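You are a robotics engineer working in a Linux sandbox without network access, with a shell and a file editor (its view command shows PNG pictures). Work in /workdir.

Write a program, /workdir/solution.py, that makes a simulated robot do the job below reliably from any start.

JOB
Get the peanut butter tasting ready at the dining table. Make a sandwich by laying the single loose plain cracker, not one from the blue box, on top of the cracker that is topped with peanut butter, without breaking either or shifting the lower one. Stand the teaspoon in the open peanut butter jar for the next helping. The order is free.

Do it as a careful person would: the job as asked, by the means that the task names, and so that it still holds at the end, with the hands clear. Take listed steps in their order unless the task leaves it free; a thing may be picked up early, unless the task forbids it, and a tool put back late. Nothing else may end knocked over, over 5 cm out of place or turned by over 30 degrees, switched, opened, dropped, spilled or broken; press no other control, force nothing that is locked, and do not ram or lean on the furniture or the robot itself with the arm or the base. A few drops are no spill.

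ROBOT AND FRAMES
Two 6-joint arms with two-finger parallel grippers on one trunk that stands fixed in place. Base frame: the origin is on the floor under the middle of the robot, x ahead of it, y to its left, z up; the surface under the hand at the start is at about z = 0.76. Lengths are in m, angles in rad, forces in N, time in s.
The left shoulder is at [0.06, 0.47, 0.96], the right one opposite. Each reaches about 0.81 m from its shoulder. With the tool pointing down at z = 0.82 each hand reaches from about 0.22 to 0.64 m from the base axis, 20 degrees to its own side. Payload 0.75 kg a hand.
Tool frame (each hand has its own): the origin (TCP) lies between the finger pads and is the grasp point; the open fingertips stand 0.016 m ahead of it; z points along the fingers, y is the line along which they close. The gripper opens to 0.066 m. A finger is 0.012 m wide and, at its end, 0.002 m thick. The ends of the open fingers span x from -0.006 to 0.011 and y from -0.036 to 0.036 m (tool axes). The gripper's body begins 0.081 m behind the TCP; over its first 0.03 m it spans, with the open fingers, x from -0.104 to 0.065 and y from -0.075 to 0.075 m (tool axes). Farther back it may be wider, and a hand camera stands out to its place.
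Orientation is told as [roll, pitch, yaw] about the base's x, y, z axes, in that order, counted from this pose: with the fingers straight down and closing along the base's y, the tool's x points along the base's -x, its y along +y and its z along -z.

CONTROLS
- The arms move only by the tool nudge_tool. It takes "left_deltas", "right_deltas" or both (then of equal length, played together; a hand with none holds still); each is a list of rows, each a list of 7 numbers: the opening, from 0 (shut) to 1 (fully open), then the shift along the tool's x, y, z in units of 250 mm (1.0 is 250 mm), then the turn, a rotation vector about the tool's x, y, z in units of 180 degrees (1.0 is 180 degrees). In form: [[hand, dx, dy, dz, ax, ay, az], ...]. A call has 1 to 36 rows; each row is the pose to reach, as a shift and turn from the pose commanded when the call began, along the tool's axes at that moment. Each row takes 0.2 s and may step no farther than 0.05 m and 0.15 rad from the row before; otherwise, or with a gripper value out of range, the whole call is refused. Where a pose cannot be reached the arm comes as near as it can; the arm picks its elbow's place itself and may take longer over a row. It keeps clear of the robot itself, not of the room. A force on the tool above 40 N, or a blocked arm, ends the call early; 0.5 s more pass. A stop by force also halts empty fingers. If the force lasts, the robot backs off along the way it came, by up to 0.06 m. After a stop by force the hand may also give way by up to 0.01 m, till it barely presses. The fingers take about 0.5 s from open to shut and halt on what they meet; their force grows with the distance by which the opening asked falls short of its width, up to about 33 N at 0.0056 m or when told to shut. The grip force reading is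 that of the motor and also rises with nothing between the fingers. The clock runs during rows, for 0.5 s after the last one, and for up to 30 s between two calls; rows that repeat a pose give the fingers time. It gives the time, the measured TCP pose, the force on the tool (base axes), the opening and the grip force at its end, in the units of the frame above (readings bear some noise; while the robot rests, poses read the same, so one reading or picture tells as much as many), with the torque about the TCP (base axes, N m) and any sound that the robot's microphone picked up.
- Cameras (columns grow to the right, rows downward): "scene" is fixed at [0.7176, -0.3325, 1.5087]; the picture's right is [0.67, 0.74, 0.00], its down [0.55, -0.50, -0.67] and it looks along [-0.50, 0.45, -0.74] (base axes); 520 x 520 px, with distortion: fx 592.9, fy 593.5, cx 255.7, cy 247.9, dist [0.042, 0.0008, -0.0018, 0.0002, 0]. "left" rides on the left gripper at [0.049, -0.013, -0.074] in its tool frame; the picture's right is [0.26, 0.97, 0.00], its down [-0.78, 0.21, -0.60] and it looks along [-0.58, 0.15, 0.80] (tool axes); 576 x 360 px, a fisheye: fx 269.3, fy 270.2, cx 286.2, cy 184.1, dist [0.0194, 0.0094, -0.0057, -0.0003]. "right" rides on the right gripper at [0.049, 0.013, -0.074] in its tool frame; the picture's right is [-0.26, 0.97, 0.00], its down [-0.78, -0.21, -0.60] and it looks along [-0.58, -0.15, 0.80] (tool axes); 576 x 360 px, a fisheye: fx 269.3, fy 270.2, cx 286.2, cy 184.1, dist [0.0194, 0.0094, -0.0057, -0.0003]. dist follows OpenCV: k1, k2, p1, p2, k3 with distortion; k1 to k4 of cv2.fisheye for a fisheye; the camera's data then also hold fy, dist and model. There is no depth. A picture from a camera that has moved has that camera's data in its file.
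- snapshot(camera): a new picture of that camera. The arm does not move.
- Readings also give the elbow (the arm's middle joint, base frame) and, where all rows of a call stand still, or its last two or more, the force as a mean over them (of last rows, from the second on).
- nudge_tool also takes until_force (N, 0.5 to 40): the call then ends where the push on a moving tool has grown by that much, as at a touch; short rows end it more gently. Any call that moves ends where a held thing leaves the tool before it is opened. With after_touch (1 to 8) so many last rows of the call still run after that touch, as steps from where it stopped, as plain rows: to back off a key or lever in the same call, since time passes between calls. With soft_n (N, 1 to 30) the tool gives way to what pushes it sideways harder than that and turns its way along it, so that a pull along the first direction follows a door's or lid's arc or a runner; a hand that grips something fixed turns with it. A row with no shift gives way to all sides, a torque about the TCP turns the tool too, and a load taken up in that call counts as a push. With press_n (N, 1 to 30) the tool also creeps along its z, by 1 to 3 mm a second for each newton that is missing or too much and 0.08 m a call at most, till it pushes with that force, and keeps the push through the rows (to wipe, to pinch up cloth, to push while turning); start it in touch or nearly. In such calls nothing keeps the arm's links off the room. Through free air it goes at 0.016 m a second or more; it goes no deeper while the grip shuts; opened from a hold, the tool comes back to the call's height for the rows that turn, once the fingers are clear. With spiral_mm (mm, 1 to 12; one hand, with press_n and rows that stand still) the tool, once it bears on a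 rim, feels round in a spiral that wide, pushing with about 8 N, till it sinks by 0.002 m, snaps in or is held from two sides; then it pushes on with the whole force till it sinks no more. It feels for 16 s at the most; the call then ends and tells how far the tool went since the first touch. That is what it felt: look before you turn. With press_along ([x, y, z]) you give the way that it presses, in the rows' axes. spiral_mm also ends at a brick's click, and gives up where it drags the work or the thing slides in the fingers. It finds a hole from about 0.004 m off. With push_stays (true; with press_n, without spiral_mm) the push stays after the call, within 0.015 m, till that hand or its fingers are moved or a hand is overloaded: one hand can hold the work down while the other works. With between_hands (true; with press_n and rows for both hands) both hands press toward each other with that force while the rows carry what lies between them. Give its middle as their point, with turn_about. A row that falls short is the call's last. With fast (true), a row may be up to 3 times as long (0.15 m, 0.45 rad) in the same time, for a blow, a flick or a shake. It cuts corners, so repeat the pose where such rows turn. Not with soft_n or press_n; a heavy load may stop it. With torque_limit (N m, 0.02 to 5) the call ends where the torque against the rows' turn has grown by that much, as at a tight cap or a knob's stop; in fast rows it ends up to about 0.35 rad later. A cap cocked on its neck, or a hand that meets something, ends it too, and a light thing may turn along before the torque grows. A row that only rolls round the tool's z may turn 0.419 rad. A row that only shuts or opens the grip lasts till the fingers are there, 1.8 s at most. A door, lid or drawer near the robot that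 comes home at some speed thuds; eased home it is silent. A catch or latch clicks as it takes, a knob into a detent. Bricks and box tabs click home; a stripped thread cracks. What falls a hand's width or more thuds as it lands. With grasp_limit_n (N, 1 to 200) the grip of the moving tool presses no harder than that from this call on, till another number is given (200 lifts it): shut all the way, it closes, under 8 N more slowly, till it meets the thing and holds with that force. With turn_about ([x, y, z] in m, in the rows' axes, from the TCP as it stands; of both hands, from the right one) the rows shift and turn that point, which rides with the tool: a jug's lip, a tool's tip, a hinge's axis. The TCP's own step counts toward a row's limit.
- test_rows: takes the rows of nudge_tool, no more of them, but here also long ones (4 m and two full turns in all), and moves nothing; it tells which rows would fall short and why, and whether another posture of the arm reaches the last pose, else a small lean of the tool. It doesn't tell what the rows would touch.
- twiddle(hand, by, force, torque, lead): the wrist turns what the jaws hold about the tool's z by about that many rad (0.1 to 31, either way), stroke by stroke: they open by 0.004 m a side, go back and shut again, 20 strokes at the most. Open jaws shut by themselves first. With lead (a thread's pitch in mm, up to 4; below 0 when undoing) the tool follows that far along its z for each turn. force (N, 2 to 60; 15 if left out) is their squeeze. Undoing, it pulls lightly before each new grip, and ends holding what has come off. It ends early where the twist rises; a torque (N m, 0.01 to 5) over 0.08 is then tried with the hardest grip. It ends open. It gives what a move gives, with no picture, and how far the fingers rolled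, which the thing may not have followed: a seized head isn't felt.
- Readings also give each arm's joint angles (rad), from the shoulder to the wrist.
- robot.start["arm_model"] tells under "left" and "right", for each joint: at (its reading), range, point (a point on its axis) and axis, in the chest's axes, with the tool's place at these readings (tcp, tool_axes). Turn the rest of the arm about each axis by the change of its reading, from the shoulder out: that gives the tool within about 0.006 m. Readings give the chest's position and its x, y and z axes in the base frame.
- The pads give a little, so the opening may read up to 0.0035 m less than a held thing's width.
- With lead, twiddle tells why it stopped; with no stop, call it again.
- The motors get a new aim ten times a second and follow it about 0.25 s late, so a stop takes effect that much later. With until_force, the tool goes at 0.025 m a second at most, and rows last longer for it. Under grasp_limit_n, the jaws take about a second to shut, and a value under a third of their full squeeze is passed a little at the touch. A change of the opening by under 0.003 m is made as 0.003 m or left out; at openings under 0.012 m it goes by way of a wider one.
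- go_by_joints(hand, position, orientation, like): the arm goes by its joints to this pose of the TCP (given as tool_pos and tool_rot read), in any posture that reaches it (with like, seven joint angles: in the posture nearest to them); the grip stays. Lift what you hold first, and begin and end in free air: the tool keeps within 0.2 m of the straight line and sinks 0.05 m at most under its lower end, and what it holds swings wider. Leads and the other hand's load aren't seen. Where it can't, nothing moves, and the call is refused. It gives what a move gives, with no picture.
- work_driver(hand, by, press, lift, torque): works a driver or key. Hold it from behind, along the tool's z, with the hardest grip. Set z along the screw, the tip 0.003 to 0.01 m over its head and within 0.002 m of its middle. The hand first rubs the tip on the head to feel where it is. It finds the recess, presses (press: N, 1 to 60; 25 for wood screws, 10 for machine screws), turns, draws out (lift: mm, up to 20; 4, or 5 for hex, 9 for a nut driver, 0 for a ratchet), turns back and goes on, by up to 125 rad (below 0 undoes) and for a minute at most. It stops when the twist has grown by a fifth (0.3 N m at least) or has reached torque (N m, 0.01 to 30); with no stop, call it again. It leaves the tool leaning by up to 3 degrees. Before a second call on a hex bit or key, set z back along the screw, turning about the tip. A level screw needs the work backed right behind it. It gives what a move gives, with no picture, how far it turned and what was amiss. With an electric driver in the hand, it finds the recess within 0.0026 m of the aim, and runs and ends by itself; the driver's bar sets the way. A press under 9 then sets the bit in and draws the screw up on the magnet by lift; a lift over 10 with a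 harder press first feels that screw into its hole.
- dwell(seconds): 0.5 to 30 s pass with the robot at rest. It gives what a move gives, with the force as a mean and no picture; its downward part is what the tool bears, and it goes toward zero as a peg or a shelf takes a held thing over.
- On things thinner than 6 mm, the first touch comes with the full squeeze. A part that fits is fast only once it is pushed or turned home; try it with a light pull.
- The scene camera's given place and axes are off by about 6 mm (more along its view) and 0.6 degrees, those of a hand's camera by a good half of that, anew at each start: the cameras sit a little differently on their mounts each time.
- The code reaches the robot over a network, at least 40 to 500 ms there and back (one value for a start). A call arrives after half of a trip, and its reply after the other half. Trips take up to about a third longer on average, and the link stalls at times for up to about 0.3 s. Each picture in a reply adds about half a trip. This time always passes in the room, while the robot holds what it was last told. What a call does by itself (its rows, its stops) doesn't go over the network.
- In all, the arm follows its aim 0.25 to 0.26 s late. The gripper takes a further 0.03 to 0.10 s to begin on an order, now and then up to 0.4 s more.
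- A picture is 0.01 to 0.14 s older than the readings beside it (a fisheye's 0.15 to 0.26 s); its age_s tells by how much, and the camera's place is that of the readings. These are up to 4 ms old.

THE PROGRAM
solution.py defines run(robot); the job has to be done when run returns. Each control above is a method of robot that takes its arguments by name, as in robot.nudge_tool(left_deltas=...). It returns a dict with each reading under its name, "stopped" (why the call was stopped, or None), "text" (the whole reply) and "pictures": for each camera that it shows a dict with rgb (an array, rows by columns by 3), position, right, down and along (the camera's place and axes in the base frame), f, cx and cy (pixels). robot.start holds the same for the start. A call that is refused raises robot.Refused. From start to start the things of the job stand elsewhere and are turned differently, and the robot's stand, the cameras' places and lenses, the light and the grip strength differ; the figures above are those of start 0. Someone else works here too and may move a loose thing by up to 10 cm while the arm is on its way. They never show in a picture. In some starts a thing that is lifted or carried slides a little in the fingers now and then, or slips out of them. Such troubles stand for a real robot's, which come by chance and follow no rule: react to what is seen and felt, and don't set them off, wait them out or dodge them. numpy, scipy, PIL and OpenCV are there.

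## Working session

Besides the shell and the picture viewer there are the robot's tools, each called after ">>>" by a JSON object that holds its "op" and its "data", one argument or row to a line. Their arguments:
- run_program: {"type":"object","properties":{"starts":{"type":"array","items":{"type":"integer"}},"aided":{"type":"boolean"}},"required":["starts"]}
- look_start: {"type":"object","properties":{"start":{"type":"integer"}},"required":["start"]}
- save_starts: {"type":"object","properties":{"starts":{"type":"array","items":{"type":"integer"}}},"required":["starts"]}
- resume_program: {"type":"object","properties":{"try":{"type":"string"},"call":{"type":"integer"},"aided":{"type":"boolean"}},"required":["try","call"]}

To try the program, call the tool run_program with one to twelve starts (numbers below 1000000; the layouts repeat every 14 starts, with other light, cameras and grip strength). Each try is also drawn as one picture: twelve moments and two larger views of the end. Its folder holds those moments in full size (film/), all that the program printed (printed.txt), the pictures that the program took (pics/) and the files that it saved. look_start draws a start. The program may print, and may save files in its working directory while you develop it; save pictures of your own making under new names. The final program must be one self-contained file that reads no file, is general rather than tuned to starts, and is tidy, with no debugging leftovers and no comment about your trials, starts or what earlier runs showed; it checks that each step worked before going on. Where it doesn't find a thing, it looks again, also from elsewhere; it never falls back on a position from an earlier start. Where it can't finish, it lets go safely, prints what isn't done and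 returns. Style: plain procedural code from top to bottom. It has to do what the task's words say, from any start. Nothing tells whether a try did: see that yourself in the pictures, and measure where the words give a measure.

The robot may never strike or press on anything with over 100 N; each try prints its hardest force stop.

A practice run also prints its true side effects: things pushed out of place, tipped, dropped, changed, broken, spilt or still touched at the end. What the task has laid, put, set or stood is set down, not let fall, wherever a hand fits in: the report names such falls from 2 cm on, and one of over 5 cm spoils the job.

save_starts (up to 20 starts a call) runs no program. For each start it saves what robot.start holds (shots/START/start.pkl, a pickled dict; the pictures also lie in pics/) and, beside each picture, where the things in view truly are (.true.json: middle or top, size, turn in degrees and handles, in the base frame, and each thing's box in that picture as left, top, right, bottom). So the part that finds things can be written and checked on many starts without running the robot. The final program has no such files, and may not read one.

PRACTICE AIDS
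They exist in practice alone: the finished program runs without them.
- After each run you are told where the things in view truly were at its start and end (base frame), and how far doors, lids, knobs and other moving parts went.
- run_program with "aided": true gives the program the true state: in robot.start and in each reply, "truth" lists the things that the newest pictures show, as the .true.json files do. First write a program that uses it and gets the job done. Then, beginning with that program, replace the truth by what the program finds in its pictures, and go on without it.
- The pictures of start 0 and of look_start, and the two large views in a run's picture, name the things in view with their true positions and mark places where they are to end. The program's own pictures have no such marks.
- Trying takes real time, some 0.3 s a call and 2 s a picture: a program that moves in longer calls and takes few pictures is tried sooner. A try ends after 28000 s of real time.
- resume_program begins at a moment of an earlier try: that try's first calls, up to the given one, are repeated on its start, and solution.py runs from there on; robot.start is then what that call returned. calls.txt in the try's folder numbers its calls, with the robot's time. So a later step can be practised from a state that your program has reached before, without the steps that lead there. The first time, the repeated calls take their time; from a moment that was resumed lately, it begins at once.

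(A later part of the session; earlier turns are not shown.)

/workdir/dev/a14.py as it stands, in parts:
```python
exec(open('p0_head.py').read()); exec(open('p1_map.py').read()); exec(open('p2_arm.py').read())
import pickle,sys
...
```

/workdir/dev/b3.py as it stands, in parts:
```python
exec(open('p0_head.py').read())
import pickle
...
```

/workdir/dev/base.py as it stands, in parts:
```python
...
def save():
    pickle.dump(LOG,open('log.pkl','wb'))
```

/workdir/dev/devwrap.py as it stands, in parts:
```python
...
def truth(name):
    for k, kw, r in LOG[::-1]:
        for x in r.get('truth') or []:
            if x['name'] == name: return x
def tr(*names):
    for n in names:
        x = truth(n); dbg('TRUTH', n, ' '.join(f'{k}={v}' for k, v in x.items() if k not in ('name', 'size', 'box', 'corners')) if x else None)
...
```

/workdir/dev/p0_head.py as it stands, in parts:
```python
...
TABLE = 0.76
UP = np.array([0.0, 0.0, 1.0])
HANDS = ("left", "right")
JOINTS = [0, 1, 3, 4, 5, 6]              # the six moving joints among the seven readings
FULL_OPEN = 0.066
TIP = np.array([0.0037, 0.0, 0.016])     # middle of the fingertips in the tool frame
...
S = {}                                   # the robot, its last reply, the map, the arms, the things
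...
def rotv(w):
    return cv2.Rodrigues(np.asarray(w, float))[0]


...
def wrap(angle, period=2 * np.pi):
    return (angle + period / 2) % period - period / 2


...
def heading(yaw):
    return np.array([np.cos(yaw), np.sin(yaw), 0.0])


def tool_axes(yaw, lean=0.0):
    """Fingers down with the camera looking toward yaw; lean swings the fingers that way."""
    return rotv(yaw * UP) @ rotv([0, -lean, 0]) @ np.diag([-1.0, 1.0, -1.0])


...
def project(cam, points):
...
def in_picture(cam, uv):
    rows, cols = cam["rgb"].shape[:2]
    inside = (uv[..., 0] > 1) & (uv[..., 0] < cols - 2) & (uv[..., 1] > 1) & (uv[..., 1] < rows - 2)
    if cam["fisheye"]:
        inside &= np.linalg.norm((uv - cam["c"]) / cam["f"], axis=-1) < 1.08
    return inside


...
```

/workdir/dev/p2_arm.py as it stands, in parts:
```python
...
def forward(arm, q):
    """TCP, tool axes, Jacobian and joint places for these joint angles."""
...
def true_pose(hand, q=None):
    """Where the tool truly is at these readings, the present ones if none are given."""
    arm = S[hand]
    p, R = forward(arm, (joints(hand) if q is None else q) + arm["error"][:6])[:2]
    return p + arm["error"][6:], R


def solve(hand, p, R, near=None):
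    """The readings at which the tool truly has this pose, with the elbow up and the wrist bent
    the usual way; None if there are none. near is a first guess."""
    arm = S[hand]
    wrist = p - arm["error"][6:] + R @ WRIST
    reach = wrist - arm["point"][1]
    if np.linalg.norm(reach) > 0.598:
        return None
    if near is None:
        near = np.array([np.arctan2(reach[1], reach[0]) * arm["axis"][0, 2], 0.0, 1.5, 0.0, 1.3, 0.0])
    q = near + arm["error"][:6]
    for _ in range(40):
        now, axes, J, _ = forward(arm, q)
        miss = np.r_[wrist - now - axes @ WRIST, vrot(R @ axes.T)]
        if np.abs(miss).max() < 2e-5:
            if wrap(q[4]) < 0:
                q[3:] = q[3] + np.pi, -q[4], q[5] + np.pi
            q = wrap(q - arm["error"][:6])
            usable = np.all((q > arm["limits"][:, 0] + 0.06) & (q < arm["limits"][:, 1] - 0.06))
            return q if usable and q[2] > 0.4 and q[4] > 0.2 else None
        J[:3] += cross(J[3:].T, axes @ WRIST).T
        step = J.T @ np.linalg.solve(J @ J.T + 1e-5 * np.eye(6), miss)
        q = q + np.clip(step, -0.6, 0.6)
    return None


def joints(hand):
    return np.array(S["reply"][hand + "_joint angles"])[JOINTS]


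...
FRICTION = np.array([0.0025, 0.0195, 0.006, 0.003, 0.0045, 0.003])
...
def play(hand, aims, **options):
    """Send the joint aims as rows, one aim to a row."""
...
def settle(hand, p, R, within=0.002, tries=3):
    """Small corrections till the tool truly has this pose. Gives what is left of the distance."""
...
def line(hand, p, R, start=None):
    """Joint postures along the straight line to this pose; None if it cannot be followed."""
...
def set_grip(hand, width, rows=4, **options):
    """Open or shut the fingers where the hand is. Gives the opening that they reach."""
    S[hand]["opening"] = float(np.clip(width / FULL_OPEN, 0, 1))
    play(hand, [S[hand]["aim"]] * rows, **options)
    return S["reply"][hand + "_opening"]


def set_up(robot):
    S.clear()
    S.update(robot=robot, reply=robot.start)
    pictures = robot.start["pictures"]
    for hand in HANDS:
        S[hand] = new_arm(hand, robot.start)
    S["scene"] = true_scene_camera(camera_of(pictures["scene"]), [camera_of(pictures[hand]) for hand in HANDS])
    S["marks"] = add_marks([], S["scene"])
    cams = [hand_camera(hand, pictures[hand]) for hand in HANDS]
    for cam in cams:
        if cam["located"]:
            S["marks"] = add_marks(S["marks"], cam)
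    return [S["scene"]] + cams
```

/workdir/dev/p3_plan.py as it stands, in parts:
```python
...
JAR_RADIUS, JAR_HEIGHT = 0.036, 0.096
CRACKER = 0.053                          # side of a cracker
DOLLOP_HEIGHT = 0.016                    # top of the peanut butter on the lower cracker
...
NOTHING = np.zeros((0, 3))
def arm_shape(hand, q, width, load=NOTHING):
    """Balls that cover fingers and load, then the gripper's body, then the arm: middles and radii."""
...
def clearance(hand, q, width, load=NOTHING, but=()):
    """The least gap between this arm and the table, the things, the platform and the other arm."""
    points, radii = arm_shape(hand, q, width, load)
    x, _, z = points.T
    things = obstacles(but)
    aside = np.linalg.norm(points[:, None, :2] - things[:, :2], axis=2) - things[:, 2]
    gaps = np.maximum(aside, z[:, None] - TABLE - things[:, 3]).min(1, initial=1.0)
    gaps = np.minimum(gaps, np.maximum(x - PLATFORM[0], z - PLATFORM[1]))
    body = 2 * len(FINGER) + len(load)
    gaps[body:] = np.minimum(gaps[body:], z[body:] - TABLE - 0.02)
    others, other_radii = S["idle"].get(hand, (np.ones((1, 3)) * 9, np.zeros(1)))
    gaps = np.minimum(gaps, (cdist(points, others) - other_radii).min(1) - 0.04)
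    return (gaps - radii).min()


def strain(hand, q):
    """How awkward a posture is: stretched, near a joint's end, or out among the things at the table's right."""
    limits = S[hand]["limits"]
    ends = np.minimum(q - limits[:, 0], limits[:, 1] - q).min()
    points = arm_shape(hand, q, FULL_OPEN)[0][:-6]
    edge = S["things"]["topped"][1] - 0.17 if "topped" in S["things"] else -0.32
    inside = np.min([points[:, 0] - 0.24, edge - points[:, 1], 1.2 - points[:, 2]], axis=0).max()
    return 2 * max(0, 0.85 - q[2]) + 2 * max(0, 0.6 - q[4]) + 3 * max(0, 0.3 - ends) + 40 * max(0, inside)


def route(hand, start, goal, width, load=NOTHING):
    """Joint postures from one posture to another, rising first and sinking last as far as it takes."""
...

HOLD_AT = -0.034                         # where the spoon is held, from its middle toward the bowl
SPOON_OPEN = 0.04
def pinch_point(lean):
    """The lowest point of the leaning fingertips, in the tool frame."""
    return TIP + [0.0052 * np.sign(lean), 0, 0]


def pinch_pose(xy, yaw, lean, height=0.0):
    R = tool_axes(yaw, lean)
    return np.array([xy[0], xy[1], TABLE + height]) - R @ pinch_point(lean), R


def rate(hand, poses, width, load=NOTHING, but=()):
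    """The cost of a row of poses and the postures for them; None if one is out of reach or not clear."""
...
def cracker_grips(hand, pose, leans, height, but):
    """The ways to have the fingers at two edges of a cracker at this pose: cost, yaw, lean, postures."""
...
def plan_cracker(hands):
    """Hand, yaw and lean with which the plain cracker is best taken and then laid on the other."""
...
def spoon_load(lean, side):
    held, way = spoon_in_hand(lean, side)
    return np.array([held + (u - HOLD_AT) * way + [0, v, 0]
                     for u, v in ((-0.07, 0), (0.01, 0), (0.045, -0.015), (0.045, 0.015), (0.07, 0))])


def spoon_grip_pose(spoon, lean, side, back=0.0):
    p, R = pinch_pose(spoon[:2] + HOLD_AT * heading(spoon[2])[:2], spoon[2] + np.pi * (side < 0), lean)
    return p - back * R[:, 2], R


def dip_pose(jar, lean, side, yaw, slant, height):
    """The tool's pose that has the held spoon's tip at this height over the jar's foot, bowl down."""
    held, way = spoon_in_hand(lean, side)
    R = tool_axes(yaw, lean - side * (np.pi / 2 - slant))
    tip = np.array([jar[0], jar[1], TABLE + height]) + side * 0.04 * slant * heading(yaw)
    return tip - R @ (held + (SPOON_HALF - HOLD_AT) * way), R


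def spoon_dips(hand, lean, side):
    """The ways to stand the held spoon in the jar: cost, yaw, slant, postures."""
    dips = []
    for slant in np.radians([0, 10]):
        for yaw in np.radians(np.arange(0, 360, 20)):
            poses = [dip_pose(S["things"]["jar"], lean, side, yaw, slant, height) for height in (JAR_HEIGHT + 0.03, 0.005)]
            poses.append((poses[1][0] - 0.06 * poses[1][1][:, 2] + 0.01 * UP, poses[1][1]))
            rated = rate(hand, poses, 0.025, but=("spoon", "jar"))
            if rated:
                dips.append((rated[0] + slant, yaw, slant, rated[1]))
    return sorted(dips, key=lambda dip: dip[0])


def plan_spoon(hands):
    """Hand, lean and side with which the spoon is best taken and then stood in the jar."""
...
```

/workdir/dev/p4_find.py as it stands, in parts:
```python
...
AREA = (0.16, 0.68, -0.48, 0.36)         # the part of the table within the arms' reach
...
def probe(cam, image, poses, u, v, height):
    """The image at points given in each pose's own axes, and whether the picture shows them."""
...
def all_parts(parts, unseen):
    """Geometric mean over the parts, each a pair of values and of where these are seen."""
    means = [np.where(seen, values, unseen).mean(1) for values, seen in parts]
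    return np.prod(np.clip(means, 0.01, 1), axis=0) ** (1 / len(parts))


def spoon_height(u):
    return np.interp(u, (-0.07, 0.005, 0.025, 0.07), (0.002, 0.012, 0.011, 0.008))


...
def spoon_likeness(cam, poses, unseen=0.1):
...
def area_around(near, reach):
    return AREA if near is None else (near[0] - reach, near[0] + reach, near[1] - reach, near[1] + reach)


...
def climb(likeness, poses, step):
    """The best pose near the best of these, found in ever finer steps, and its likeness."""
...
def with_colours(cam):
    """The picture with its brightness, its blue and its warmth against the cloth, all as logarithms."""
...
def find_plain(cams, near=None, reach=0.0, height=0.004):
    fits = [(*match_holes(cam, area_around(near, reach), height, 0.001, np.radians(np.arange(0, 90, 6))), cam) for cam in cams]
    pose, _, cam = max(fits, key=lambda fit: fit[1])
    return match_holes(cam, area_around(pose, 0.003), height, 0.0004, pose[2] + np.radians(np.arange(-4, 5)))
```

```bash
cd /workdir/dev && cat > b10.py <<'E'
for f in ('p0_head','p3_plan','p4_find'): exec(open(f+'.py').read())
import pickle,sys,time
from PIL import Image, ImageDraw
np.set_printoptions(precision=2,suppress=True,linewidth=220)
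C=pickle.load(open('cal2.pkl','rb')); tiles=[]
_a=all_parts
def all_parts(parts,unseen):
    global LAST; LAST=np.array([np.where(s,v,unseen).mean(1)[0] for v,s in parts]); return _a(parts,unseen)
res=[]
for s in C:
  for k in (0,1):
    c=with_colours(dict(C[s]['cams'][k],rgb=C[s]['cams'][k]['rgb'].astype(np.float32))); t=C[s]['truth']['spoon']
    if not in_picture(c,project(c,np.array([[*(t[:2]+u*heading(t[2])[:2]),0.765] for u in (-0.08,0.08)]))).all(): continue
    seeds=t+np.array([(x,y,0) for x in np.arange(-8,9,2) for y in np.arange(-8,9,2)])*0.001
    p,sc=climb(lambda P:spoon_likeness(c,P),seeds,(0.002,0.002,0.04)); spoon_likeness(c,p[None]); res.append((sc,s,k,LAST,c,p))
res.sort(key=lambda r:r[0])
U,V=np.meshgrid(np.arange(-170,170)*0.0005,np.arange(-60,60)*0.0005)
for sc,s,k,L,c,p in res[:20]:
    print(s,k,round(sc,2),L); v=probe(c,c['rgb'],p[None],U.ravel(),V.ravel(),spoon_height(U.ravel()))[0].reshape(U.shape+(3,))
    im=Image.fromarray(v.clip(0,255).astype(np.uint8)); ImageDraw.Draw(im).text((2,2),f'{s} {k} {sc:.2f}',fill=(255,0,0)); tiles.append(im)
W=Image.new('RGB',(340*4,120*5))
for i,t in enumerate(tiles): W.paste(t,(i%4*340,i//4*120))
W.save('/workdir/pics/a.png')
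E
python3 b10.py
```

```text
12 1 0.19 [0.26 0.74 0.69 0.1  0.1  0.1  0.08]Traceback (most recent call last):
  File "/workdir/dev/b10.py", line 19, in <module>
    print(s,k,round(sc,2),L); v=probe(c,c['rgb'],p[None],U.ravel(),V.ravel(),spoon_height(U.ravel()))[0].reshape(U.shape+(3,))
                                ~~~~~^^^^^^^^^^^^^^^^^^^^^^^^^^^^^^^^^^^^^^^^^^^^^^^^^^^^^^^^^^^^^^^^
  File "<string>", line 16, in probe
  File "<string>", line 108, in sample
cv2.error: OpenCV(4.12.0) /io/opencv/modules/imgproc/src/imgwarp.cpp:1713: error: (-215:Assertion failed) dst.cols < SHRT_MAX && dst.rows < SHRT_MAX && src.cols < SHRT_MAX && src.rows < SHRT_MAX in function 'remap'
```

View /workdir/pics/a.png

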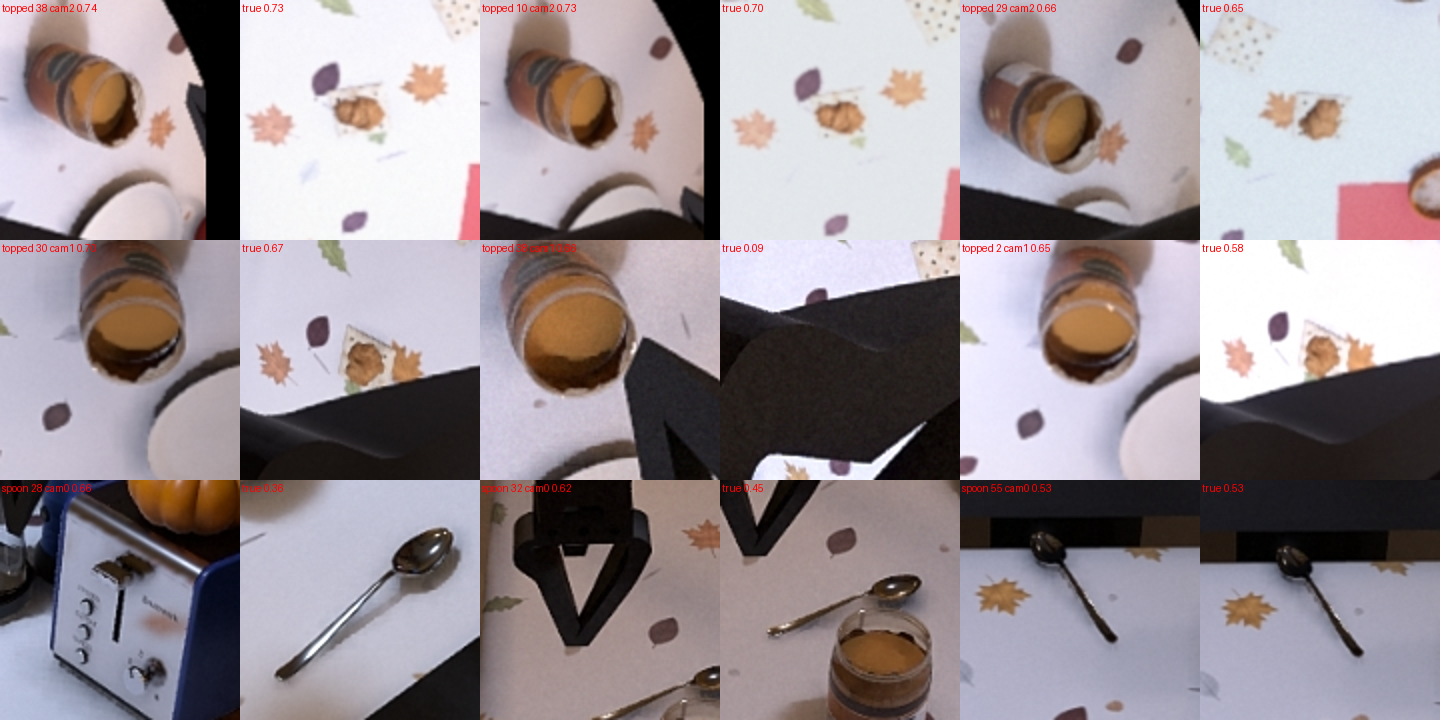

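```bash
cd /workdir/dev && sed -i 's/np.arange(-60,60)\*0.0005/np.arange(-45,45)*0.0005/; s/120\*5/90*5/; s/i\/\/4\*120/i\/\/4*90/' b10.py && python3 b10.py
```

```text
12 1 0.19 [0.26 0.74 0.69 0.1  0.1  0.1  0.08]
11 0 0.41 [ 0.84  0.54  0.81  0.82  0.87  0.74 -0.2 ]
12 0 0.42 [ 0.81  0.87  0.87  0.98  0.74 -0.31  0.55]
57 1 0.44 [0.13 0.67 0.64 0.85 0.62 0.56 0.18]
22 1 0.46 [0.19 0.59 0.62 0.34 0.61 0.79 0.39]
1 1 0.5 [0.17 0.71 0.74 0.74 0.66 0.75 0.24]
29 1 0.53 [0.16 0.75 0.92 0.94 0.76 0.58 0.26]
55 0 0.55 [0.39 0.32 0.3  0.5  0.98 0.94 0.89]
32 0 0.55 [0.89 0.14 0.83 0.82 0.6  0.63 0.5 ]
59 0 0.56 [0.86 0.65 0.34 0.75 0.74 0.4  0.42]
28 0 0.57 [0.92 0.57 0.81 0.85 0.61 0.14 0.58]
41 0 0.58 [0.63 0.44 0.39 0.31 0.84 0.96 0.87]
43 1 0.62 [0.86 0.73 0.7  0.88 0.65 0.75 0.18]
37 1 0.63 [0.66 0.71 0.6  0.81 0.69 0.77 0.32]
15 1 0.65 [0.92 0.82 0.89 0.93 0.59 0.49 0.28]
13 0 0.66 [0.72 0.43 0.34 0.58 0.98 0.94 0.93]
3 0 0.69 [0.76 0.81 0.57 0.81 0.79 0.66 0.51]
27 0 0.69 [0.75 0.55 0.4  0.55 0.99 0.97 0.9 ]
8 0 0.7 [0.71 0.74 0.63 0.89 0.95 0.83 0.36]
5 0 0.71 [0.96 0.64 0.86 0.91 0.72 0.45 0.61]
```

View /workdir/pics/a.png

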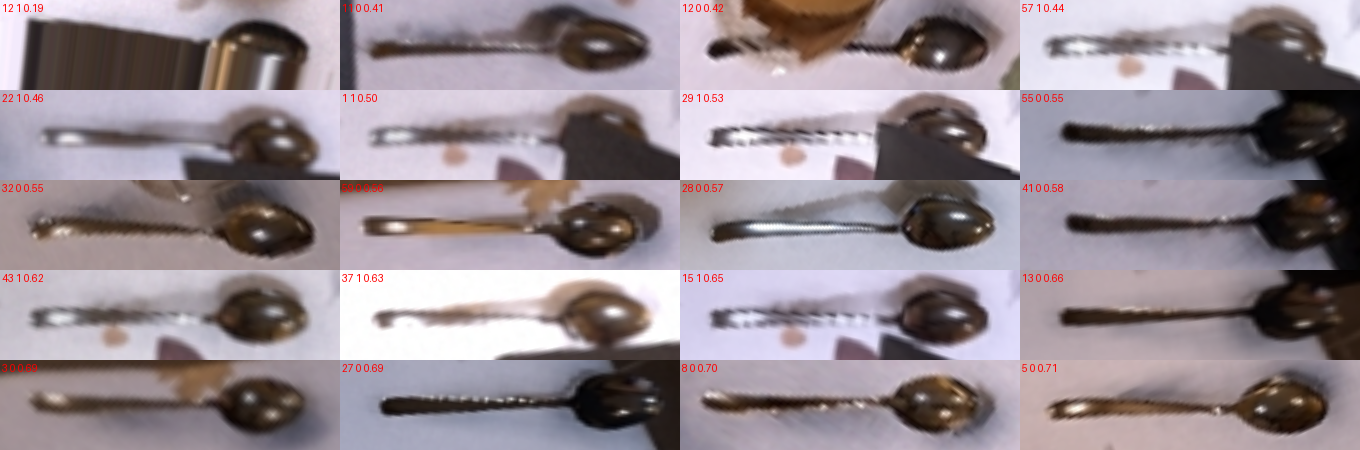

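```bash
cd /workdir/dev && python3 - <<'E'
s=open('p3_plan.py').read()
s=s.replace('HOLD_AT = -0.034 ','HOLD_AT = -0.044 ')
s=s.replace('''            rated = rate(hand, poses, 0.025, but=("spoon", "jar"))''','''            rated = rate(hand, poses, 0.025, but=("spoon",))''')
s=s.replace('''    edge = S["things"]["topped"][1] - 0.17 if "topped" in S["things"] else -0.32
    inside = np.min([points[:, 0] - 0.24, edge - points[:, 1], 1.2 - points[:, 2]], axis=0).max()''','''    inside = np.min([points[:, 0] - 0.24, S["edge"] - points[:, 1], 1.2 - points[:, 2]], axis=0).max()''')
s=s.replace('''    others, other_radii = S["idle"].get(hand, (np.ones((1, 3)) * 9, np.zeros(1)))
''','''    others, other_radii = S[OTHER[hand]]["shape"]
''')
open('p3_plan.py','w').write(s)
s=open('p0_head.py').read()
s=s.replace('''HANDS = ("left", "right")
''','''HANDS = ("left", "right")
OTHER = dict(left="right", right="left")
''')
open('p0_head.py','w').write(s)
s=open('p2_arm.py').read()
s=s.replace('''    S.update(robot=robot, reply=robot.start)''','''    S.update(robot=robot, reply=robot.start, things={}, edge=AREA[2])''')
open('p2_arm.py','w').write(s)
s=open('p4_find.py').read()
s=s.replace('''    return AREA if near is None else (near[0] - reach, near[0] + reach, near[1] - reach, near[1] + reach)''','''    if near is None:
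        return AREA[0], AREA[1], max(AREA[2], S.get("edge", AREA[2])), AREA[3]
    return near[0] - reach, near[0] + reach, near[1] - reach, near[1] + reach''')
s=s.replace('np.clip(means, 0.01, 1)','np.clip(means, 0.02, 1)')
open('p4_find.py','w').write(s)
E
cat > p5_job.py <<'E'
# ---------------------------------------------------------------- looking round and moving about

FINDERS = dict(topped=(find_topped, 0.62), jar=(find_jar, 0.55), plain=(find_plain, 0.55), spoon=(find_spoon, 0.5))
LOOKOUTS = [(0.24, 0.33, 1.08), (0.33, 0.22, 1.08), (0.38, 0.32, 1.1), (0.27, 0.16, 1.02)]


def view(*names):
    return [with_colours(cam) for cam in map(look, names) if cam.get("located", True)]


def sight(name, cams, reach=None):
    """Find a thing, within reach of its last place or anywhere, and note where it is.
    Gives how far it has moved; None if these pictures do not show it."""
    find, least = FINDERS[name]
    last = S["things"].get(name)
    if not cams:
        return None
    pose, score = find(cams, last, reach) if reach else find(cams)
    if last is not None and np.linalg.norm(pose[:2] - last[:2]) > 0.01:
        same, same_score = find(cams, last, 0.04 if name == "spoon" else 0.008)
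        pose, score = (same, same_score) if same_score > score - 0.1 else (pose, score - 0.08)
    dbg("sight", name, len(cams), np.r_[pose[:2] * 1000, np.degrees(pose[2])], round(score, 2), terr(name, pose))
    if score < least:
        return None
    S["things"][name] = pose
    return 0.0 if last is None else np.linalg.norm(pose[:2] - last[:2])


def width_of(hand):
    return max(S["reply"][hand + "_opening"], S[hand]["opening"] * FULL_OPEN)


def note_shapes():
    for hand in HANDS:
        S[hand]["shape"] = arm_shape(hand, joints(hand), FULL_OPEN)


def travel(hand, q, load=NOTHING, speed=0.2):
    """Take a clear way to this posture."""
    path = None if q is None else route(hand, joints(hand), q, width_of(hand), load)
    if path is None: dbg("   NO ROUTE", hand, q)
    arrived = path is not None and follow(hand, path, speed)
    note_shapes()
    return arrived


def slide(hand, p, R, speed=0.06, free=True):
    """Go straight to this pose."""
    path = line(hand, p, R)
    if path is None: dbg("   NO LINE", hand, p)
    return path is not None and follow(hand, path, speed, free)


def lift(hand, rise):
    p, R = true_pose(hand)
    return any(slide(hand, p + rise * UP - back * R[:, 2], R) for back in (0, rise))


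def go_to_lookout(hand, number=0, target=(0.42, -0.04)):
    """Take the hand out of the way, with its camera on the target."""
    x, y, z = LOOKOUTS[number % len(LOOKOUTS)]
    p = np.array([x, y if hand == "left" else max(-y, S["edge"] + 0.06), z])
    away = np.array(target[:2]) - p[:2]
    best = np.arctan2(np.linalg.norm(away) + 0.08, z + 0.06 - TABLE) - 0.4
    for lean in (best, best / 2, 0.0):
        q = solve(hand, p, tool_axes(np.arctan2(away[1], away[0]), lean))
        if q is not None and (np.abs(q - joints(hand)).max() < 0.05 or travel(hand, q)):
            return True
    return False


def survey(names, cams=None):
    """Find these things, from one pair of lookouts after the other. Gives those not found."""
    for number in range(len(LOOKOUTS) + 1):
        names = [name for name in names if sight(name, cams) is None]
        if "topped" in S["things"] and S["edge"] == AREA[2]:
            S["edge"] = S["things"]["topped"][1] - 0.17
        if not names or number == len(LOOKOUTS):
            return names
        for hand in HANDS:
            go_to_lookout(hand, number)
        cams = view("scene", *HANDS)


def ease(hand, share):
    """Take the push off the fingertips, but leave them where they are."""
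    q, (p, R) = joints(hand), true_pose(hand)
    J = forward(S[hand], q)[2]
    rising = np.linalg.lstsq(J, np.r_[UP, 0, 0, 0], rcond=None)[0]
    play(hand, [q + S[hand]["sag"] + share * np.sign(rising) * (np.abs(rising) > 0.2) * FRICTION] * 2)


def touch_down(hand, p, R):
    """Lower the fingertips onto the table, which they touch at this pose."""
    if not (slide(hand, p + 0.007 * UP, R, 0.03) and settle(hand, p + 0.007 * UP, R, 0.0025, 2) < 0.005):
        return False
    for depth in (0.002, 0.0045, 0.007):
        if not slide(hand, p - depth * UP, R, 0.03, free=False):
            return False
        short = true_pose(hand)[0][2] - p[2] + depth
        dbg("   down", depth, (true_pose(hand)[0] - p) * 1000, S["reply"][hand + "_contact_force"])
        if short > 0.002 and short < depth + 0.0012:
            break
    ease(hand, 0.4)
    return true_pose(hand)[0][2] - p[2] < 0.004


def let_go(hand):
    """Rise from the table and open the empty fingers."""
    if true_pose(hand)[0][2] < TABLE + 0.05:
        if S[hand]["opening"] == 0:
            set_grip(hand, S["reply"][hand + "_opening"] + 0.013)
        lift(hand, 0.04)
    if S[hand]["opening"] < 1:
        set_grip(hand, FULL_OPEN, grasp_limit_n=200)


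# ---------------------------------------------------------------- the sandwich

def holds_cracker(hand):
    return 0.046 < S["reply"][hand + "_opening"] < 0.058


def cracker_load(lean):
    corners = np.array([(x, y, 0) for x in (-1, 0, 1) for y in (-1, 0, 1)]) * CRACKER / 2
    return pinch_point(lean) + corners @ tool_axes(0, lean)


def take_cracker(hand, yaw, lean):
    """Pinch the plain cracker by two edges and lift it a little."""
    def pose(height):
        plain = S["things"]["plain"]
        return pinch_pose(plain, yaw + wrap(plain[2] - yaw, np.pi / 2), lean, height)

    if not travel(hand, solve(hand, *pose(0.06)) if solve(hand, *pose(0.06)) is not None else solve(hand, *pose(0.03))):
        return False
    for height in (0.02, 0.02, 0.0):
        moved = sight("plain", view(hand), 0.12)
        if moved is None or moved > (0.012 if height else 0.005):
            return False
        if height and not (slide(hand, *pose(height)) and settle(hand, *pose(height), 0.003, 1) < 0.008):
            return False
    if not touch_down(hand, *pose(0.0)):
        return False
    moved = sight("plain", view(hand), 0.03)
    if moved is None or moved > 0.006:
        return False
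    for force in (4, 6):
        if set_grip(hand, 0.0, rows=2, grasp_limit_n=force) < 0.056:
            break
    dbg("grip", S["reply"][hand + "_opening"], S["reply"][hand + "_grip_force"], (true_pose(hand)[0] - pose(0)[0]) * 1000)
    S[hand]["touch"] = true_pose(hand)[0][2] - pose(0.0)[0][2]
    return holds_cracker(hand) and slide(hand, *pose(0.032), 0.04) and holds_cracker(hand)


def held_cracker(hand, cam, lean):
    """The middle of the held cracker's underside in the tool frame; None if it is not seen there."""
    p, R = true_pose(hand)
    pinch = p + R @ pinch_point(lean)
    pose, score = find_plain([cam], pinch, 0.02, pinch[2] - TABLE + 0.0035)
    held = R.T @ (np.array([pose[0], pose[1], pinch[2]]) - p)
    dbg("held", (held - pinch_point(lean)) * 1000, round(score, 2), inhand(hand, "plain"))
    return held if score > 0.5 and holds_cracker(hand) else None


def lay_cracker(hand, lean):
    """Carry the held cracker over the topped one and let it go just above the peanut butter."""
    load, held = cracker_load(lean), pinch_point(lean)

    def pose(height, aside=0.0):
        topped = S["things"]["topped"]
        R = tool_axes(yaw + wrap(topped[2] - yaw, np.pi / 2), lean)
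        top = np.r_[topped[:2], TABLE + height] + rotv(topped[2] * UP) @ DOLLOP_TOP
        return top + aside * R[:, 1] - R @ held, R

    for attempt in range(5):
        grips = cracker_grips(hand, S["things"]["topped"], [lean], DOLLOP_HEIGHT, ("topped",))
        if not grips or not holds_cracker(hand):
            return False
        yaw = min(grips, key=lambda grip: grip[0] + 0.1 * np.abs(grip[3][0] - joints(hand)).max())[1]
        beside = [rate(hand, [pose(0.034, aside)], CRACKER, load) for aside in (0.075, -0.075, 0.06, -0.06)]
        beside = sorted((rated for rated in beside if rated), key=lambda rated: rated[0])
        if beside and not travel(hand, beside[attempt % len(beside)][1][0], load, 0.12):
            continue
        cams = view(hand, "scene")
        moved = sight("topped", cams, 0.13)
        if moved is None or moved > 0.012:
            continue
        if not travel(hand, solve(hand, *pose(0.034)), load, 0.08):
            continue
        cams = view(hand)
        seen = held_cracker(hand, cams[0], lean) if cams else None
        held = held if seen is None else seen
        if slide(hand, *pose(0.034), 0.04) and slide(hand, *pose(LET_GO_AT), 0.02) and settle(hand, *pose(LET_GO_AT), 0.0015) < 0.005:
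            if holds_cracker(hand):
                set_grip(hand, FULL_OPEN, rows=4)
                lift(hand, 0.025)
                return True
    return False


DOLLOP_TOP = np.array([0.001, 0.002, 0.0])   # the middle of its flat top in the lower cracker's axes
LET_GO_AT = DOLLOP_HEIGHT + 0.006


def sandwich_made(hand):
    """Whether the plain cracker lies over the topped one's place, at the height of the peanut butter."""
    cams, topped = view(hand), S["things"]["topped"]
    if not cams:
        return False
    (pose, high), (_, low) = (find_plain(cams, topped, 0.03, height) for height in (DOLLOP_HEIGHT + 0.003, 0.004))
    dbg("sandwich", (pose[:2] - topped[:2]) * 1000, round(high, 2), round(low, 2)); tr("plain cracker", "topped cracker")
    return high > max(low, 0.4) and np.linalg.norm(pose[:2] - topped[:2]) < 0.016


def put_back(hand, place):
    """Set what the hand holds down on the table again."""
    p, R = place
    if travel(hand, solve(hand, p + 0.035 * UP, R)):
        slide(hand, p + 0.001 * UP, R, 0.03, free=False)


def make_sandwich():
    plan = plan_cracker(HANDS)
    dbg("PLAN cracker", plan and (plan[0], np.degrees(plan[1:])))
    if plan is None:
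        return
    hand, yaw, lean = plan
    if take_cracker(hand, yaw, lean):
        place = pinch_pose(S["things"].pop("plain"), yaw, lean)
        if lay_cracker(hand, lean):
            if sandwich_made(hand):
                S["things"]["sandwich"] = S["things"].pop("topped")
        elif holds_cracker(hand):
            put_back(hand, place)
    let_go(hand)


# ---------------------------------------------------------------- the spoon

def holds_spoon(hand):
    return 0.002 < S["reply"][hand + "_opening"] < 0.014


def take_spoon(hand, lean, side):
    """Pinch the spoon's handle near its end and lift it a little."""
    def pose(back):
        return spoon_grip_pose(S["things"]["spoon"], lean, side, back)

    S[hand]["opening"] = SPOON_OPEN / FULL_OPEN
    if not travel(hand, solve(hand, *pose(0.07))):
        return False
    for back in (0.03, 0.03, 0.0):
        before = S["things"]["spoon"]
        moved = sight("spoon", view(hand, "scene"), 0.13)
        if moved is None or moved > 0.012 or abs(wrap(S["things"]["spoon"][2] - before[2])) > 0.15:
            return False
        if back and not (slide(hand, *pose(back)) and settle(hand, *pose(back), 0.003, 1) < 0.008):
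            return False
    if not touch_down(hand, *pose(0.0)):
        return False
    set_grip(hand, 0.0, rows=3, grasp_limit_n=200)
    dbg("grip", S["reply"][hand + "_opening"], S["reply"][hand + "_grip_force"], (true_pose(hand)[0] - pose(0)[0]) * 1000)
    return holds_spoon(hand) and lift(hand, 0.04) and holds_spoon(hand)


def dip_spoon(hand, lean, side):
    """Turn the held spoon bowl down over the jar, lower it to the bottom and let it go."""
    load = spoon_load(lean, side)
    view(hand); dbg("inhand", inhand(hand, "spoon"))
    for attempt in range(5):
        dips = sorted(spoon_dips(hand, lean, side), key=lambda dip: dip[0] + 0.1 * np.abs(dip[3][0] - joints(hand)).max())
        dip = next((dip for dip in dips if route(hand, joints(hand), dip[3][0], 0.007, load)), None)
        if dip is None or not holds_spoon(hand):
            return False
        _, yaw, slant, postures = dip
        dbg("DIP", np.degrees([yaw, slant]))
        if not travel(hand, postures[0], load, 0.15):
            continue
        view(hand)
        moved = sight("jar", view("scene", OTHER[hand]), 0.13)
        dbg("inhand", inhand(hand, "spoon"))
        if moved is None or moved > 0.012:
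            continue

        def pose(height):
            return dip_pose(S["things"]["jar"], lean, side, yaw, slant, height)

        if not (slide(hand, *pose(JAR_HEIGHT + 0.02)) and settle(hand, *pose(JAR_HEIGHT + 0.02), 0.003) < 0.008):
            continue
        if slide(hand, *pose(0.03), 0.05) and slide(hand, *pose(0.007), 0.03, free=False) and holds_spoon(hand):
            view(hand, "scene"); dbg("inhand", inhand(hand, "spoon")); tr("teaspoon", "peanut butter jar")
            ease(hand, 0.0)
            set_grip(hand, 0.025)
            p, R = true_pose(hand)
            slide(hand, p - 0.06 * R[:, 2] + 0.01 * UP, R)
            return True
        slide(hand, *pose(JAR_HEIGHT + 0.03))
    return False


def stand_spoon():
    plan = plan_spoon(HANDS)
    dbg("PLAN spoon", plan and (plan[0], np.degrees(plan[1]), plan[2]))
    if plan is None:
        return
    hand, lean, side = plan
    go_to_lookout(OTHER[hand], 0, S["things"]["jar"])
    if take_spoon(hand, lean, side):
        place = spoon_grip_pose(S["things"].pop("spoon"), lean, side)
        if dip_spoon(hand, lean, side):
            S["things"]["stood"] = S["things"]["jar"]
            return
        if holds_spoon(hand):
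            put_back(hand, place)
    let_go(hand)


# ---------------------------------------------------------------- the job

def run(robot):
    cams = [with_colours(cam) for cam in set_up(robot) if cam.get("located", True)]
    note_shapes()
    things = S["things"]
    survey(["topped", "jar", "plain", "spoon"], cams)
    for attempt in range(10):
        for hand in HANDS:
            go_to_lookout(hand)
        names = [] if "sandwich" in things else ["topped", "plain"]
        names += [] if "stood" in things else ["jar", "spoon"]
        if not names:
            break
        missing = survey(names, view("scene", *HANDS))
        if "sandwich" not in things and not {"topped", "plain"} & set(missing):
            make_sandwich()
        elif "stood" not in things and not {"jar", "spoon"} & set(missing):
            stand_spoon()
        else:
            break
    view("scene", *HANDS); tr("plain cracker", "topped cracker", "teaspoon", "peanut butter jar")
    for name, job in (("sandwich", "the sandwich is not made"), ("stood", "the teaspoon does not stand in the jar")):
        if name not in things:
            print("Not done:", job)
E
cat >> devwrap.py <<'E'
NAMES = dict(plain='plain cracker', topped='topped cracker', spoon='teaspoon', jar='peanut butter jar')
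def terr(name, pose):
    t = truth(NAMES[name])
    if not t: return ''
    per = np.pi / 2 if name == 'plain' else 2 * np.pi
    return 'err ' + str(np.r_[(pose[:2] - t['centre'][:2]) * 1000, 0 if name == 'jar' else np.degrees(wrap(pose[2] - np.radians(t['yaw']), per))])
def inhand(hand, name):
    t = truth(NAMES[name])
    if not t: return ''
    p, R = true_pose(hand)
    return f"true in tool {R.T @ (np.array(t['centre']) - p) * 1000} yaw {t['yaw']} tilt {t['tilt']} open {S['reply'][hand + '_opening']}"
E
cat > build.sh <<'E'
#!/bin/bash
cd /workdir/dev; cat p0_head.py p1_map.py p2_arm.py p3_plan.py p4_find.py p5_job.py devwrap.py > ../solution.py; python3 -m py_compile ../solution.py
E
chmod +x build.sh; ./build.sh
cat > c1.py <<'E'
exec(open('/workdir/solution.py').read())
import sys
def dbg(*a): pass
def terr(*a): return ''
class Rb: pass
def follow(hand,path,speed=0,free=True):
    q=np.zeros(7); q[JOINTS]=path[-1]; S['reply']=dict(S['reply']); S['reply'][hand+'_joint angles']=q; global NP; NP=len(path); return True
for s in range(14):
    r=Rb(); r.start=pickle.load(open(f'../shots/{s}/start.pkl','rb')); t0=time.time()
    cams=[with_colours(c) for c in set_up(r)]; note_shapes(); miss=survey(['topped','jar','plain','spoon'],cams); out=[s,miss,round(time.time()-t0,1)]
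    for n in (1,2,3,0):
        out.append([go_to_lookout(h,n) and round(float(np.degrees(np.arccos(-true_pose(h)[1][2,2])))) for h in HANDS])
    t0=time.time(); a=plan_cracker(HANDS); b=plan_spoon(HANDS)
    print(*out,a and (a[0],np.degrees(a[1:])),b and (b[0],round(np.degrees(b[1])),b[2]),round(time.time()-t0,1))
E
python3 c1.py
```

```text
0 [] 4.9 [20, 14] [25, 13] [23, 17] [29, 20] ('right', array([349.,   0.])) ('left', 0, -1) 0.4
1 [] 4.7 [20, 14] [25, 16] [23, 17] [29, 22] ('right', array([50.,  0.])) ('left', 18, 1) 0.3
2 [] 4.8 [20, 14] [25, 19] [23, 17] [29, 25] ('right', array([128.,   0.])) ('left', 12, -1) 0.2
3 [] 4.7 [20, 14] [25, 17] [23, 17] [29, 23] ('right', array([6., 0.])) ('left', 18, 1) 0.4
4 [] 4.8 [20, 14] [25, 19] [23, 17] [29, 25] ('right', array([98.,  0.])) ('right', 27, 1) 0.4
5 [] 4.9 [20, 14] [25, 19] [23, 17] [29, 25] ('right', array([89.,  0.])) ('left', 36, 1) 0.3
6 [] 5.1 [20, 14] [25, 19] [23, 17] [29, 25] ('right', array([344.,   0.])) ('right', 8, 1) 0.4
7 [] 5.2 [20, 14] [25, 14] [23, 17] [29, 21] ('right', array([72., 15.])) ('left', 12, -1) 0.2
8 [] 5.2 [20, 14] [25, 19] [23, 17] [29, 25] ('right', array([192., -12.])) ('left', 12, -1) 0.2
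9 [] 5.0 [20, 14] [25, 19] [23, 17] [29, 25] ('right', array([101.,   0.])) ('left', 27, 1) 0.4
10 [] 4.8 [20, 14] [25, 19] [23, 17] [29, 25] ('right', array([109.,   0.])) ('right', 36, 1) 0.3
11 [] 5.2 [20, 14] [25, 19] [23, 17] [29, 25] ('right', array([29.,  0.])) ('right', 8, 1) 0.4Traceback (most recent call last):
  File "/workdir/dev/c1.py", line 10, in <module>
    cams=[with_colours(c) for c in set_up(r)]; note_shapes(); miss=survey(['topped','jar','plain','spoon'],cams); out=[s,miss,round(time.time()-t0,1)]
                                                                   ~~~~~~^^^^^^^^^^^^^^^^^^^^^^^^^^^^^^^^^^^^^^^
  File "<string>", line 940, in survey
  File "<string>", line 866, in view
  File "<string>", line 358, in look
AttributeError: 'Rb' object has no attribute 'snapshot'
```

>>> {"op": "run_program", "data": {
  "starts": [0,1,2],
  "aided": true
}}

```text
start 0: the program ran to its end; ended at 152 s after 71 calls; force stops 0; side effects: none; picture: runs/019_start0/film.png
truly, at the start (base frame, m): plain cracker middle [0.316, -0.064, 0.762], turned -11.0 degrees; topped cracker middle [0.471, -0.136, 0.762], turned 169.0 degrees; teaspoon middle [0.282, 0.154, 0.767], turned -85.0 degrees; peanut butter jar middle [0.448, 0.139, 0.808], turned 26.0 degrees; mini pumpkin middle [0.39, -0.428, 0.957], turned -160.0 degrees; peanut butter dollop middle [0.47, -0.136, 0.769]; browning dial middle [0.37, -0.357, 0.809], turned to 100.0 degrees (shut 0.0, open 250.0); frozen button middle [0.443, -0.374, 0.837], slid to -0.0 (shut 0.0, open 0.002); reheat button middle [0.443, -0.374, 0.813], slid to -0.0 (shut 0.0, open 0.002); jar lid middle [0.599, 0.044, 0.77], turned 180.0 degrees; cancel button middle [0.443, -0.374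, 0.789], slid to -0.0 (shut 0.0, open 0.002); toaster lever middle [0.392, -0.478, 0.865], slid to -0.0 (shut 0.0, open 0.06); silk flower bunch middle [0.374, -0.555, 1.049], turned 180.0 degrees; snack plate middle [0.565, 0.385, 0.77], turned 180.0 degrees
truly, at the end (base frame, m): plain cracker middle [0.467, -0.138, 0.778], turned -10.0 degrees; topped cracker middle [0.471, -0.136, 0.762], turned 169.0 degrees; teaspoon middle [0.456, 0.147, 0.827], turned -138.0 degrees; peanut butter jar middle [0.448, 0.139, 0.808], turned 26.0 degrees; mini pumpkin middle [0.39, -0.428, 0.957], turned -160.0 degrees; browning dial middle [0.37, -0.357, 0.809], turned to 100.0 degrees (shut 0.0, open 250.0); silk flower bunch middle [0.374, -0.555, 1.049], turned 180.0 degrees; toaster lever middle [0.392, -0.478, 0.865], slid to -0.0 (shut 0.0, open 0.06); reheat button middle [0.443, -0.374, 0.813], slid to -0.0 (shut 0.0, open 0.002); cancel button middle [0.443, -0.374, 0.789], slid to -0.0 (shut 0.0, open 0.002); toaster middle [0.388, -0.501, 0.841], turned 172.0 degrees; peanut butter dollop middle [0.47, -0.136, 0.769]; pepper shaker cap middle [0.603, -0.382, 0.864], turned 180.0 degrees; pine cone middle [0.629, -0.409, 0.943], turned -160.0 degrees
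truly, parts that move: browning dial turns from 0 (shut) to 250 (open) degrees: 100 at the start, 100 to 100 on the way, 100 at the end; frozen button slides from 0 (shut) to 2 (open) mm: -0 at the start, -0 to -0 on the way, -0 at the end; reheat button slides from 0 (shut) to 2 (open) mm: -0 at the start, -0 to -0 on the way, -0 at the end; cancel button slides from 0 (shut) to 2 (open) mm: -0 at the start, -0 to -0 on the way, -0 at the end; toaster lever slides from 0 (shut) to 60 (open) mm: -0 at the start, -0 to -0 on the way, -0 at the end
  -2.4  -0.4]
[123|61] inhand true in tool [43.8 -1.5 13.9] yaw -134.0 tilt 80 open 0.0074
[123|61] TRUTH teaspoon centre=[0.449, 0.142, 0.839] yaw=-134.0 tilt=80 foot_top_z=[0.769, 0.91] handles=[[0.452, 0.144, 0.858]]
[123|61] TRUTH peanut butter jar centre=[0.448, 0.139, 0.808] yaw=26.0 tilt=0 foot_top_z=[0.76, 0.856]
[151|70]    seen left 55 [ 1.7 -0.2 -0.3] [ 0.1 -0.5  0.2] err [-23.8  -4.6   2.8  48.8  11.1 -37.   -1.7  -3.4  -1. ]
[151|71]    seen right 65 [-0.   0.1 -0.1] [-0.2 -0.1  0. ] err [ 23.7  -9.    6.9 -49.3  12.3 -11.5   3.1   4.5  -4.9]
[151|71] TRUTH plain cracker centre=[0.467, -0.138, 0.778] yaw=-10.0 tilt=10 foot_top_z=[0.77, 0.785]
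[151|71] TRUTH topped cracker centre=[0.471, -0.136, 0.762] yaw=169.0 tilt=0 foot_top_z=[0.76, 0.764]
[151|71] TRUTH teaspoon centre=[0.456, 0.147, 0.827] yaw=-138.0 tilt=66 foot_top_z=[0.76, 0.894] handles=[[0.462, 0.153, 0.845]]
[151|71] TRUTH peanut butter jar centre=[0.448, 0.139, 0.808] yaw=26.0 tilt=0 foot_top_z=[0.76, 0.856]

start 1: the program ran to its end; ended at 166 s after 76 calls; force stops 0; side effects: none; picture: runs/019_start1/film.png
truly, at the start (base frame, m): plain cracker middle [0.398, -0.217, 0.762], turned -130.0 degrees; topped cracker middle [0.49, -0.165, 0.762], turned 161.0 degrees; teaspoon middle [0.376, -0.018, 0.767], turned -93.0 degrees; peanut butter jar middle [0.357, 0.175, 0.808], turned 56.0 degrees; mini pumpkin middle [0.39, -0.528, 0.957], turned -160.0 degrees; peanut butter dollop middle [0.489, -0.165, 0.769]; browning dial middle [0.37, -0.457, 0.809], turned to 100.0 degrees (shut 0.0, open 250.0); jar lid middle [0.599, -0.056, 0.77], turned 180.0 degrees
truly, at the end (base frame, m): plain cracker middle [0.488, -0.166, 0.778], turned -107.0 degrees; topped cracker middle [0.49, -0.165, 0.762], turned 161.0 degrees; teaspoon middle [0.359, 0.159, 0.829], turned 114.0 degrees; peanut butter jar middle [0.357, 0.175, 0.808], turned 56.0 degrees; mini pumpkin middle [0.39, -0.528, 0.957], turned -160.0 degrees; browning dial middle [0.37, -0.457, 0.809], turned to 100.0 degrees (shut 0.0, open 250.0); reheat button middle [0.443, -0.474, 0.813], slid to -0.0 (shut 0.0, open 0.002); toaster lever middle [0.392, -0.578, 0.865], slid to -0.0 (shut 0.0, open 0.06); cancel button middle [0.443, -0.474, 0.789], slid to -0.0 (shut 0.0, open 0.002); peanut butter dollop middle [0.489, -0.165, 0.769]; toaster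 middle [0.388, -0.601, 0.841], turned 172.0 degrees; mug middle [0.54, 0.465, 0.807], turned -160.0 degrees
truly, parts that move: browning dial turns from 0 (shut) to 250 (open) degrees: 100 at the start, 100 to 100 on the way, 100 at the end; toaster lever slides from 0 (shut) to 60 (open) mm: -0 at the start, -0 to -0 on the way, -0 at the end; cancel button slides from 0 (shut) to 2 (open) mm: -0 at the start, -0 to -0 on the way, -0 at the end; reheat button slides from 0 (shut) to 2 (open) mm: -0 at the start, -0 to -0 on the way, -0 at the end; frozen button slides from 0 (shut) to 2 (open) mm: -0 at the start, -0 to -0 on the way, -0 at the end
   -1.5   0.5   0.2]
[144|67] inhand true in tool [-30.6   1.6  21.3] yaw -116.0 tilt 91 open 0.007
[144|67] TRUTH teaspoon centre=[0.354, 0.173, 0.84] yaw=-116.0 tilt=91 foot_top_z=[0.77, 0.91] handles=[[0.354, 0.173, 0.859]]
[144|67] TRUTH peanut butter jar centre=[0.357, 0.175, 0.808] yaw=56.0 tilt=0 foot_top_z=[0.76, 0.856]
[165|75]    seen left 40 [1.1 0.3 2.3] [-0.2 -0.3  0.3] err [-24.4  -4.7  -5.   78.9  -9.5  -3.4  -1.4   1.    0.7]
[165|76]    seen right 68 [ 0.3  0.7 -0.3] [0.  0.1 0. ] err [ -2.3   2.9  -2.5   4.3  18.5 -31.6   4.5  -1.2  -0.9]
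[165|76] TRUTH plain cracker centre=[0.488, -0.166, 0.778] yaw=-107.0 tilt=9 foot_top_z=[0.771, 0.785]
[165|76] TRUTH topped cracker centre=[0.49, -0.165, 0.762] yaw=161.0 tilt=0 foot_top_z=[0.76, 0.764]
[165|76] TRUTH teaspoon centre=[0.359, 0.159, 0.829] yaw=114.0 tilt=71 foot_top_z=[0.76, 0.898] handles=[[0.361, 0.153, 0.847]]
[165|76] TRUTH peanut butter jar centre=[0.357, 0.175, 0.808] yaw=56.0 tilt=0 foot_top_z=[0.76, 0.856]

start 2: the program ran to its end; ended at 536 s after 202 calls; force stops 0; side effects: none; picture: runs/019_start2/film.png
truly, at the start (base frame, m): plain cracker middle [0.328, -0.137, 0.762], turned -143.0 degrees; topped cracker middle [0.476, -0.236, 0.762], turned -19.0 degrees; teaspoon middle [0.322, -0.008, 0.767], turned -163.0 degrees; peanut butter jar middle [0.43, 0.119, 0.808], turned -98.0 degrees; mini pumpkin middle [0.39, -0.528, 0.957], turned -160.0 degrees; frozen button middle [0.443, -0.474, 0.837], slid to -0.0 (shut 0.0, open 0.002); browning dial middle [0.371, -0.456, 0.809], turned to 100.0 degrees (shut 0.0, open 250.0); reheat button middle [0.443, -0.474, 0.813], slid to -0.0 (shut 0.0, open 0.002); cancel button middle [0.443, -0.474, 0.789], slid to -0.0 (shut 0.0, open 0.002); peanut butter dollop middle [0.477, -0.236, 0.769]; pepper shaker cap middle [0.603, -0.482, 0.864], turned -180.0 degrees; pine cone middle [0.629, -0.509, 0.943], turned -160.0 degrees; toaster lever middle [0.392, -0.577, 0.865], slid to -0.0 (shut 0.0, open 0.06); silk flower bunch middle [0.374, -0.655, 1.049], turned 180.0 degrees; vase middle [0.38, -0.649, 0.976], turned 180.0 degrees; pepper shaker middle [0.603, -0.482, 0.826], turned 180.0 degrees
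truly, at the end (base frame, m): plain cracker middle [0.479, -0.235, 0.778], turned 162.0 degrees; topped cracker middle [0.476, -0.236, 0.762], turned -19.0 degrees; teaspoon middle [0.322, -0.008, 0.767], turned -163.0 degrees; peanut butter jar middle [0.43, 0.119, 0.808], turned -98.0 degrees; jar lid middle [0.599, -0.056, 0.77], turned -180.0 degrees; peanut butter dollop middle [0.477, -0.236, 0.769]; browning dial middle [0.371, -0.456, 0.809], turned to 100.0 degrees (shut 0.0, open 250.0); tasting card middle [0.67, -0.118, 0.76], its own corners [[0.766, -0.071, 0.76], [0.597, -0.04, 0.76], [0.574, -0.164, 0.76], [0.743, -0.195, 0.76]], 100% lying open; snack plate middle [0.565, 0.285, 0.77], turned 180.0 degrees; toaster lever middle [0.392, -0.577, 0.865], slid to -0.0 (shut 0.0, open 0.06); reheat button middle [0.443, -0.474, 0.813], slid to -0.0 (shut 0.0, open 0.002); cancel button middle [0.443, -0.474, 0.789], slid to -0.0 (shut 0.0, open 0.002); toaster middle [0.389, -0.601, 0.841], turned 172.0 degrees; pepper shaker cap middle [0.603, -0.482, 0.864], turned -180.0 degrees
truly, parts that move: frozen button slides from 0 (shut) to 2 (open) mm: -0 at the start, -0 to -0 on the way, -0 at the end; browning dial turns from 0 (shut) to 250 (open) degrees: 100 at the start, 100 to 100 on the way, 100 at the end; reheat button slides from 0 (shut) to 2 (open) mm: -0 at the start, -0 to -0 on the way, -0 at the end; cancel button slides from 0 (shut) to 2 (open) mm: -0 at the start, -0 to -0 on the way, -0 at the end; toaster lever slides from 0 (shut) to 60 (open) mm: -0 at the start, -0 to -0 on the way, -0 at the end
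 3.9]
[530|195]    settle [-1.  -2.2  0.2] [-0.2  0.1 -0.1] [10.5, -19.3, -3.9]
[530|196]    seen left 16 [ 0.8 -0.2  0.3] [-0.  -0.   0.1] err [ 33.1 -29.5  39.4 -51.6  49.   50.4  17.   -8.3  -7.4]
[530|197] sight spoon 2 [320.9 -12.8 200.3] 0.48 err [-1.1 -4.8  3.3]
[535|201]    seen left 29 [ 0.3  0.2 -0. ] [-0.1  0.1  0. ] err [ 32.1 -29.5  39.4 -49.9  47.9  49.7  17.   -8.1  -7.5]
[535|202]    seen right 39 [ 0.  -0.4  0.1] [0.1 0.1 0. ] err [-18.2  -2.9  -3.   90.4 -30.  -38.2 -10.9 -10.7  -1.1]
[535|202] TRUTH plain cracker centre=[0.479, -0.235, 0.778] yaw=162.0 tilt=9 foot_top_z=[0.771, 0.785]
[535|202] TRUTH topped cracker centre=[0.476, -0.236, 0.762] yaw=-19.0 tilt=0 foot_top_z=[0.76, 0.764]
[535|202] TRUTH teaspoon centre=[0.322, -0.008, 0.767] yaw=-163.0 tilt=0 foot_top_z=[0.76, 0.774] handles=[[0.341, -0.002, 0.767]]
[535|202] TRUTH peanut butter jar centre=[0.43, 0.119, 0.808] yaw=-98.0 tilt=0 foot_top_z=[0.76, 0.856]
Not done: the teaspoon does not stand in the jar
```

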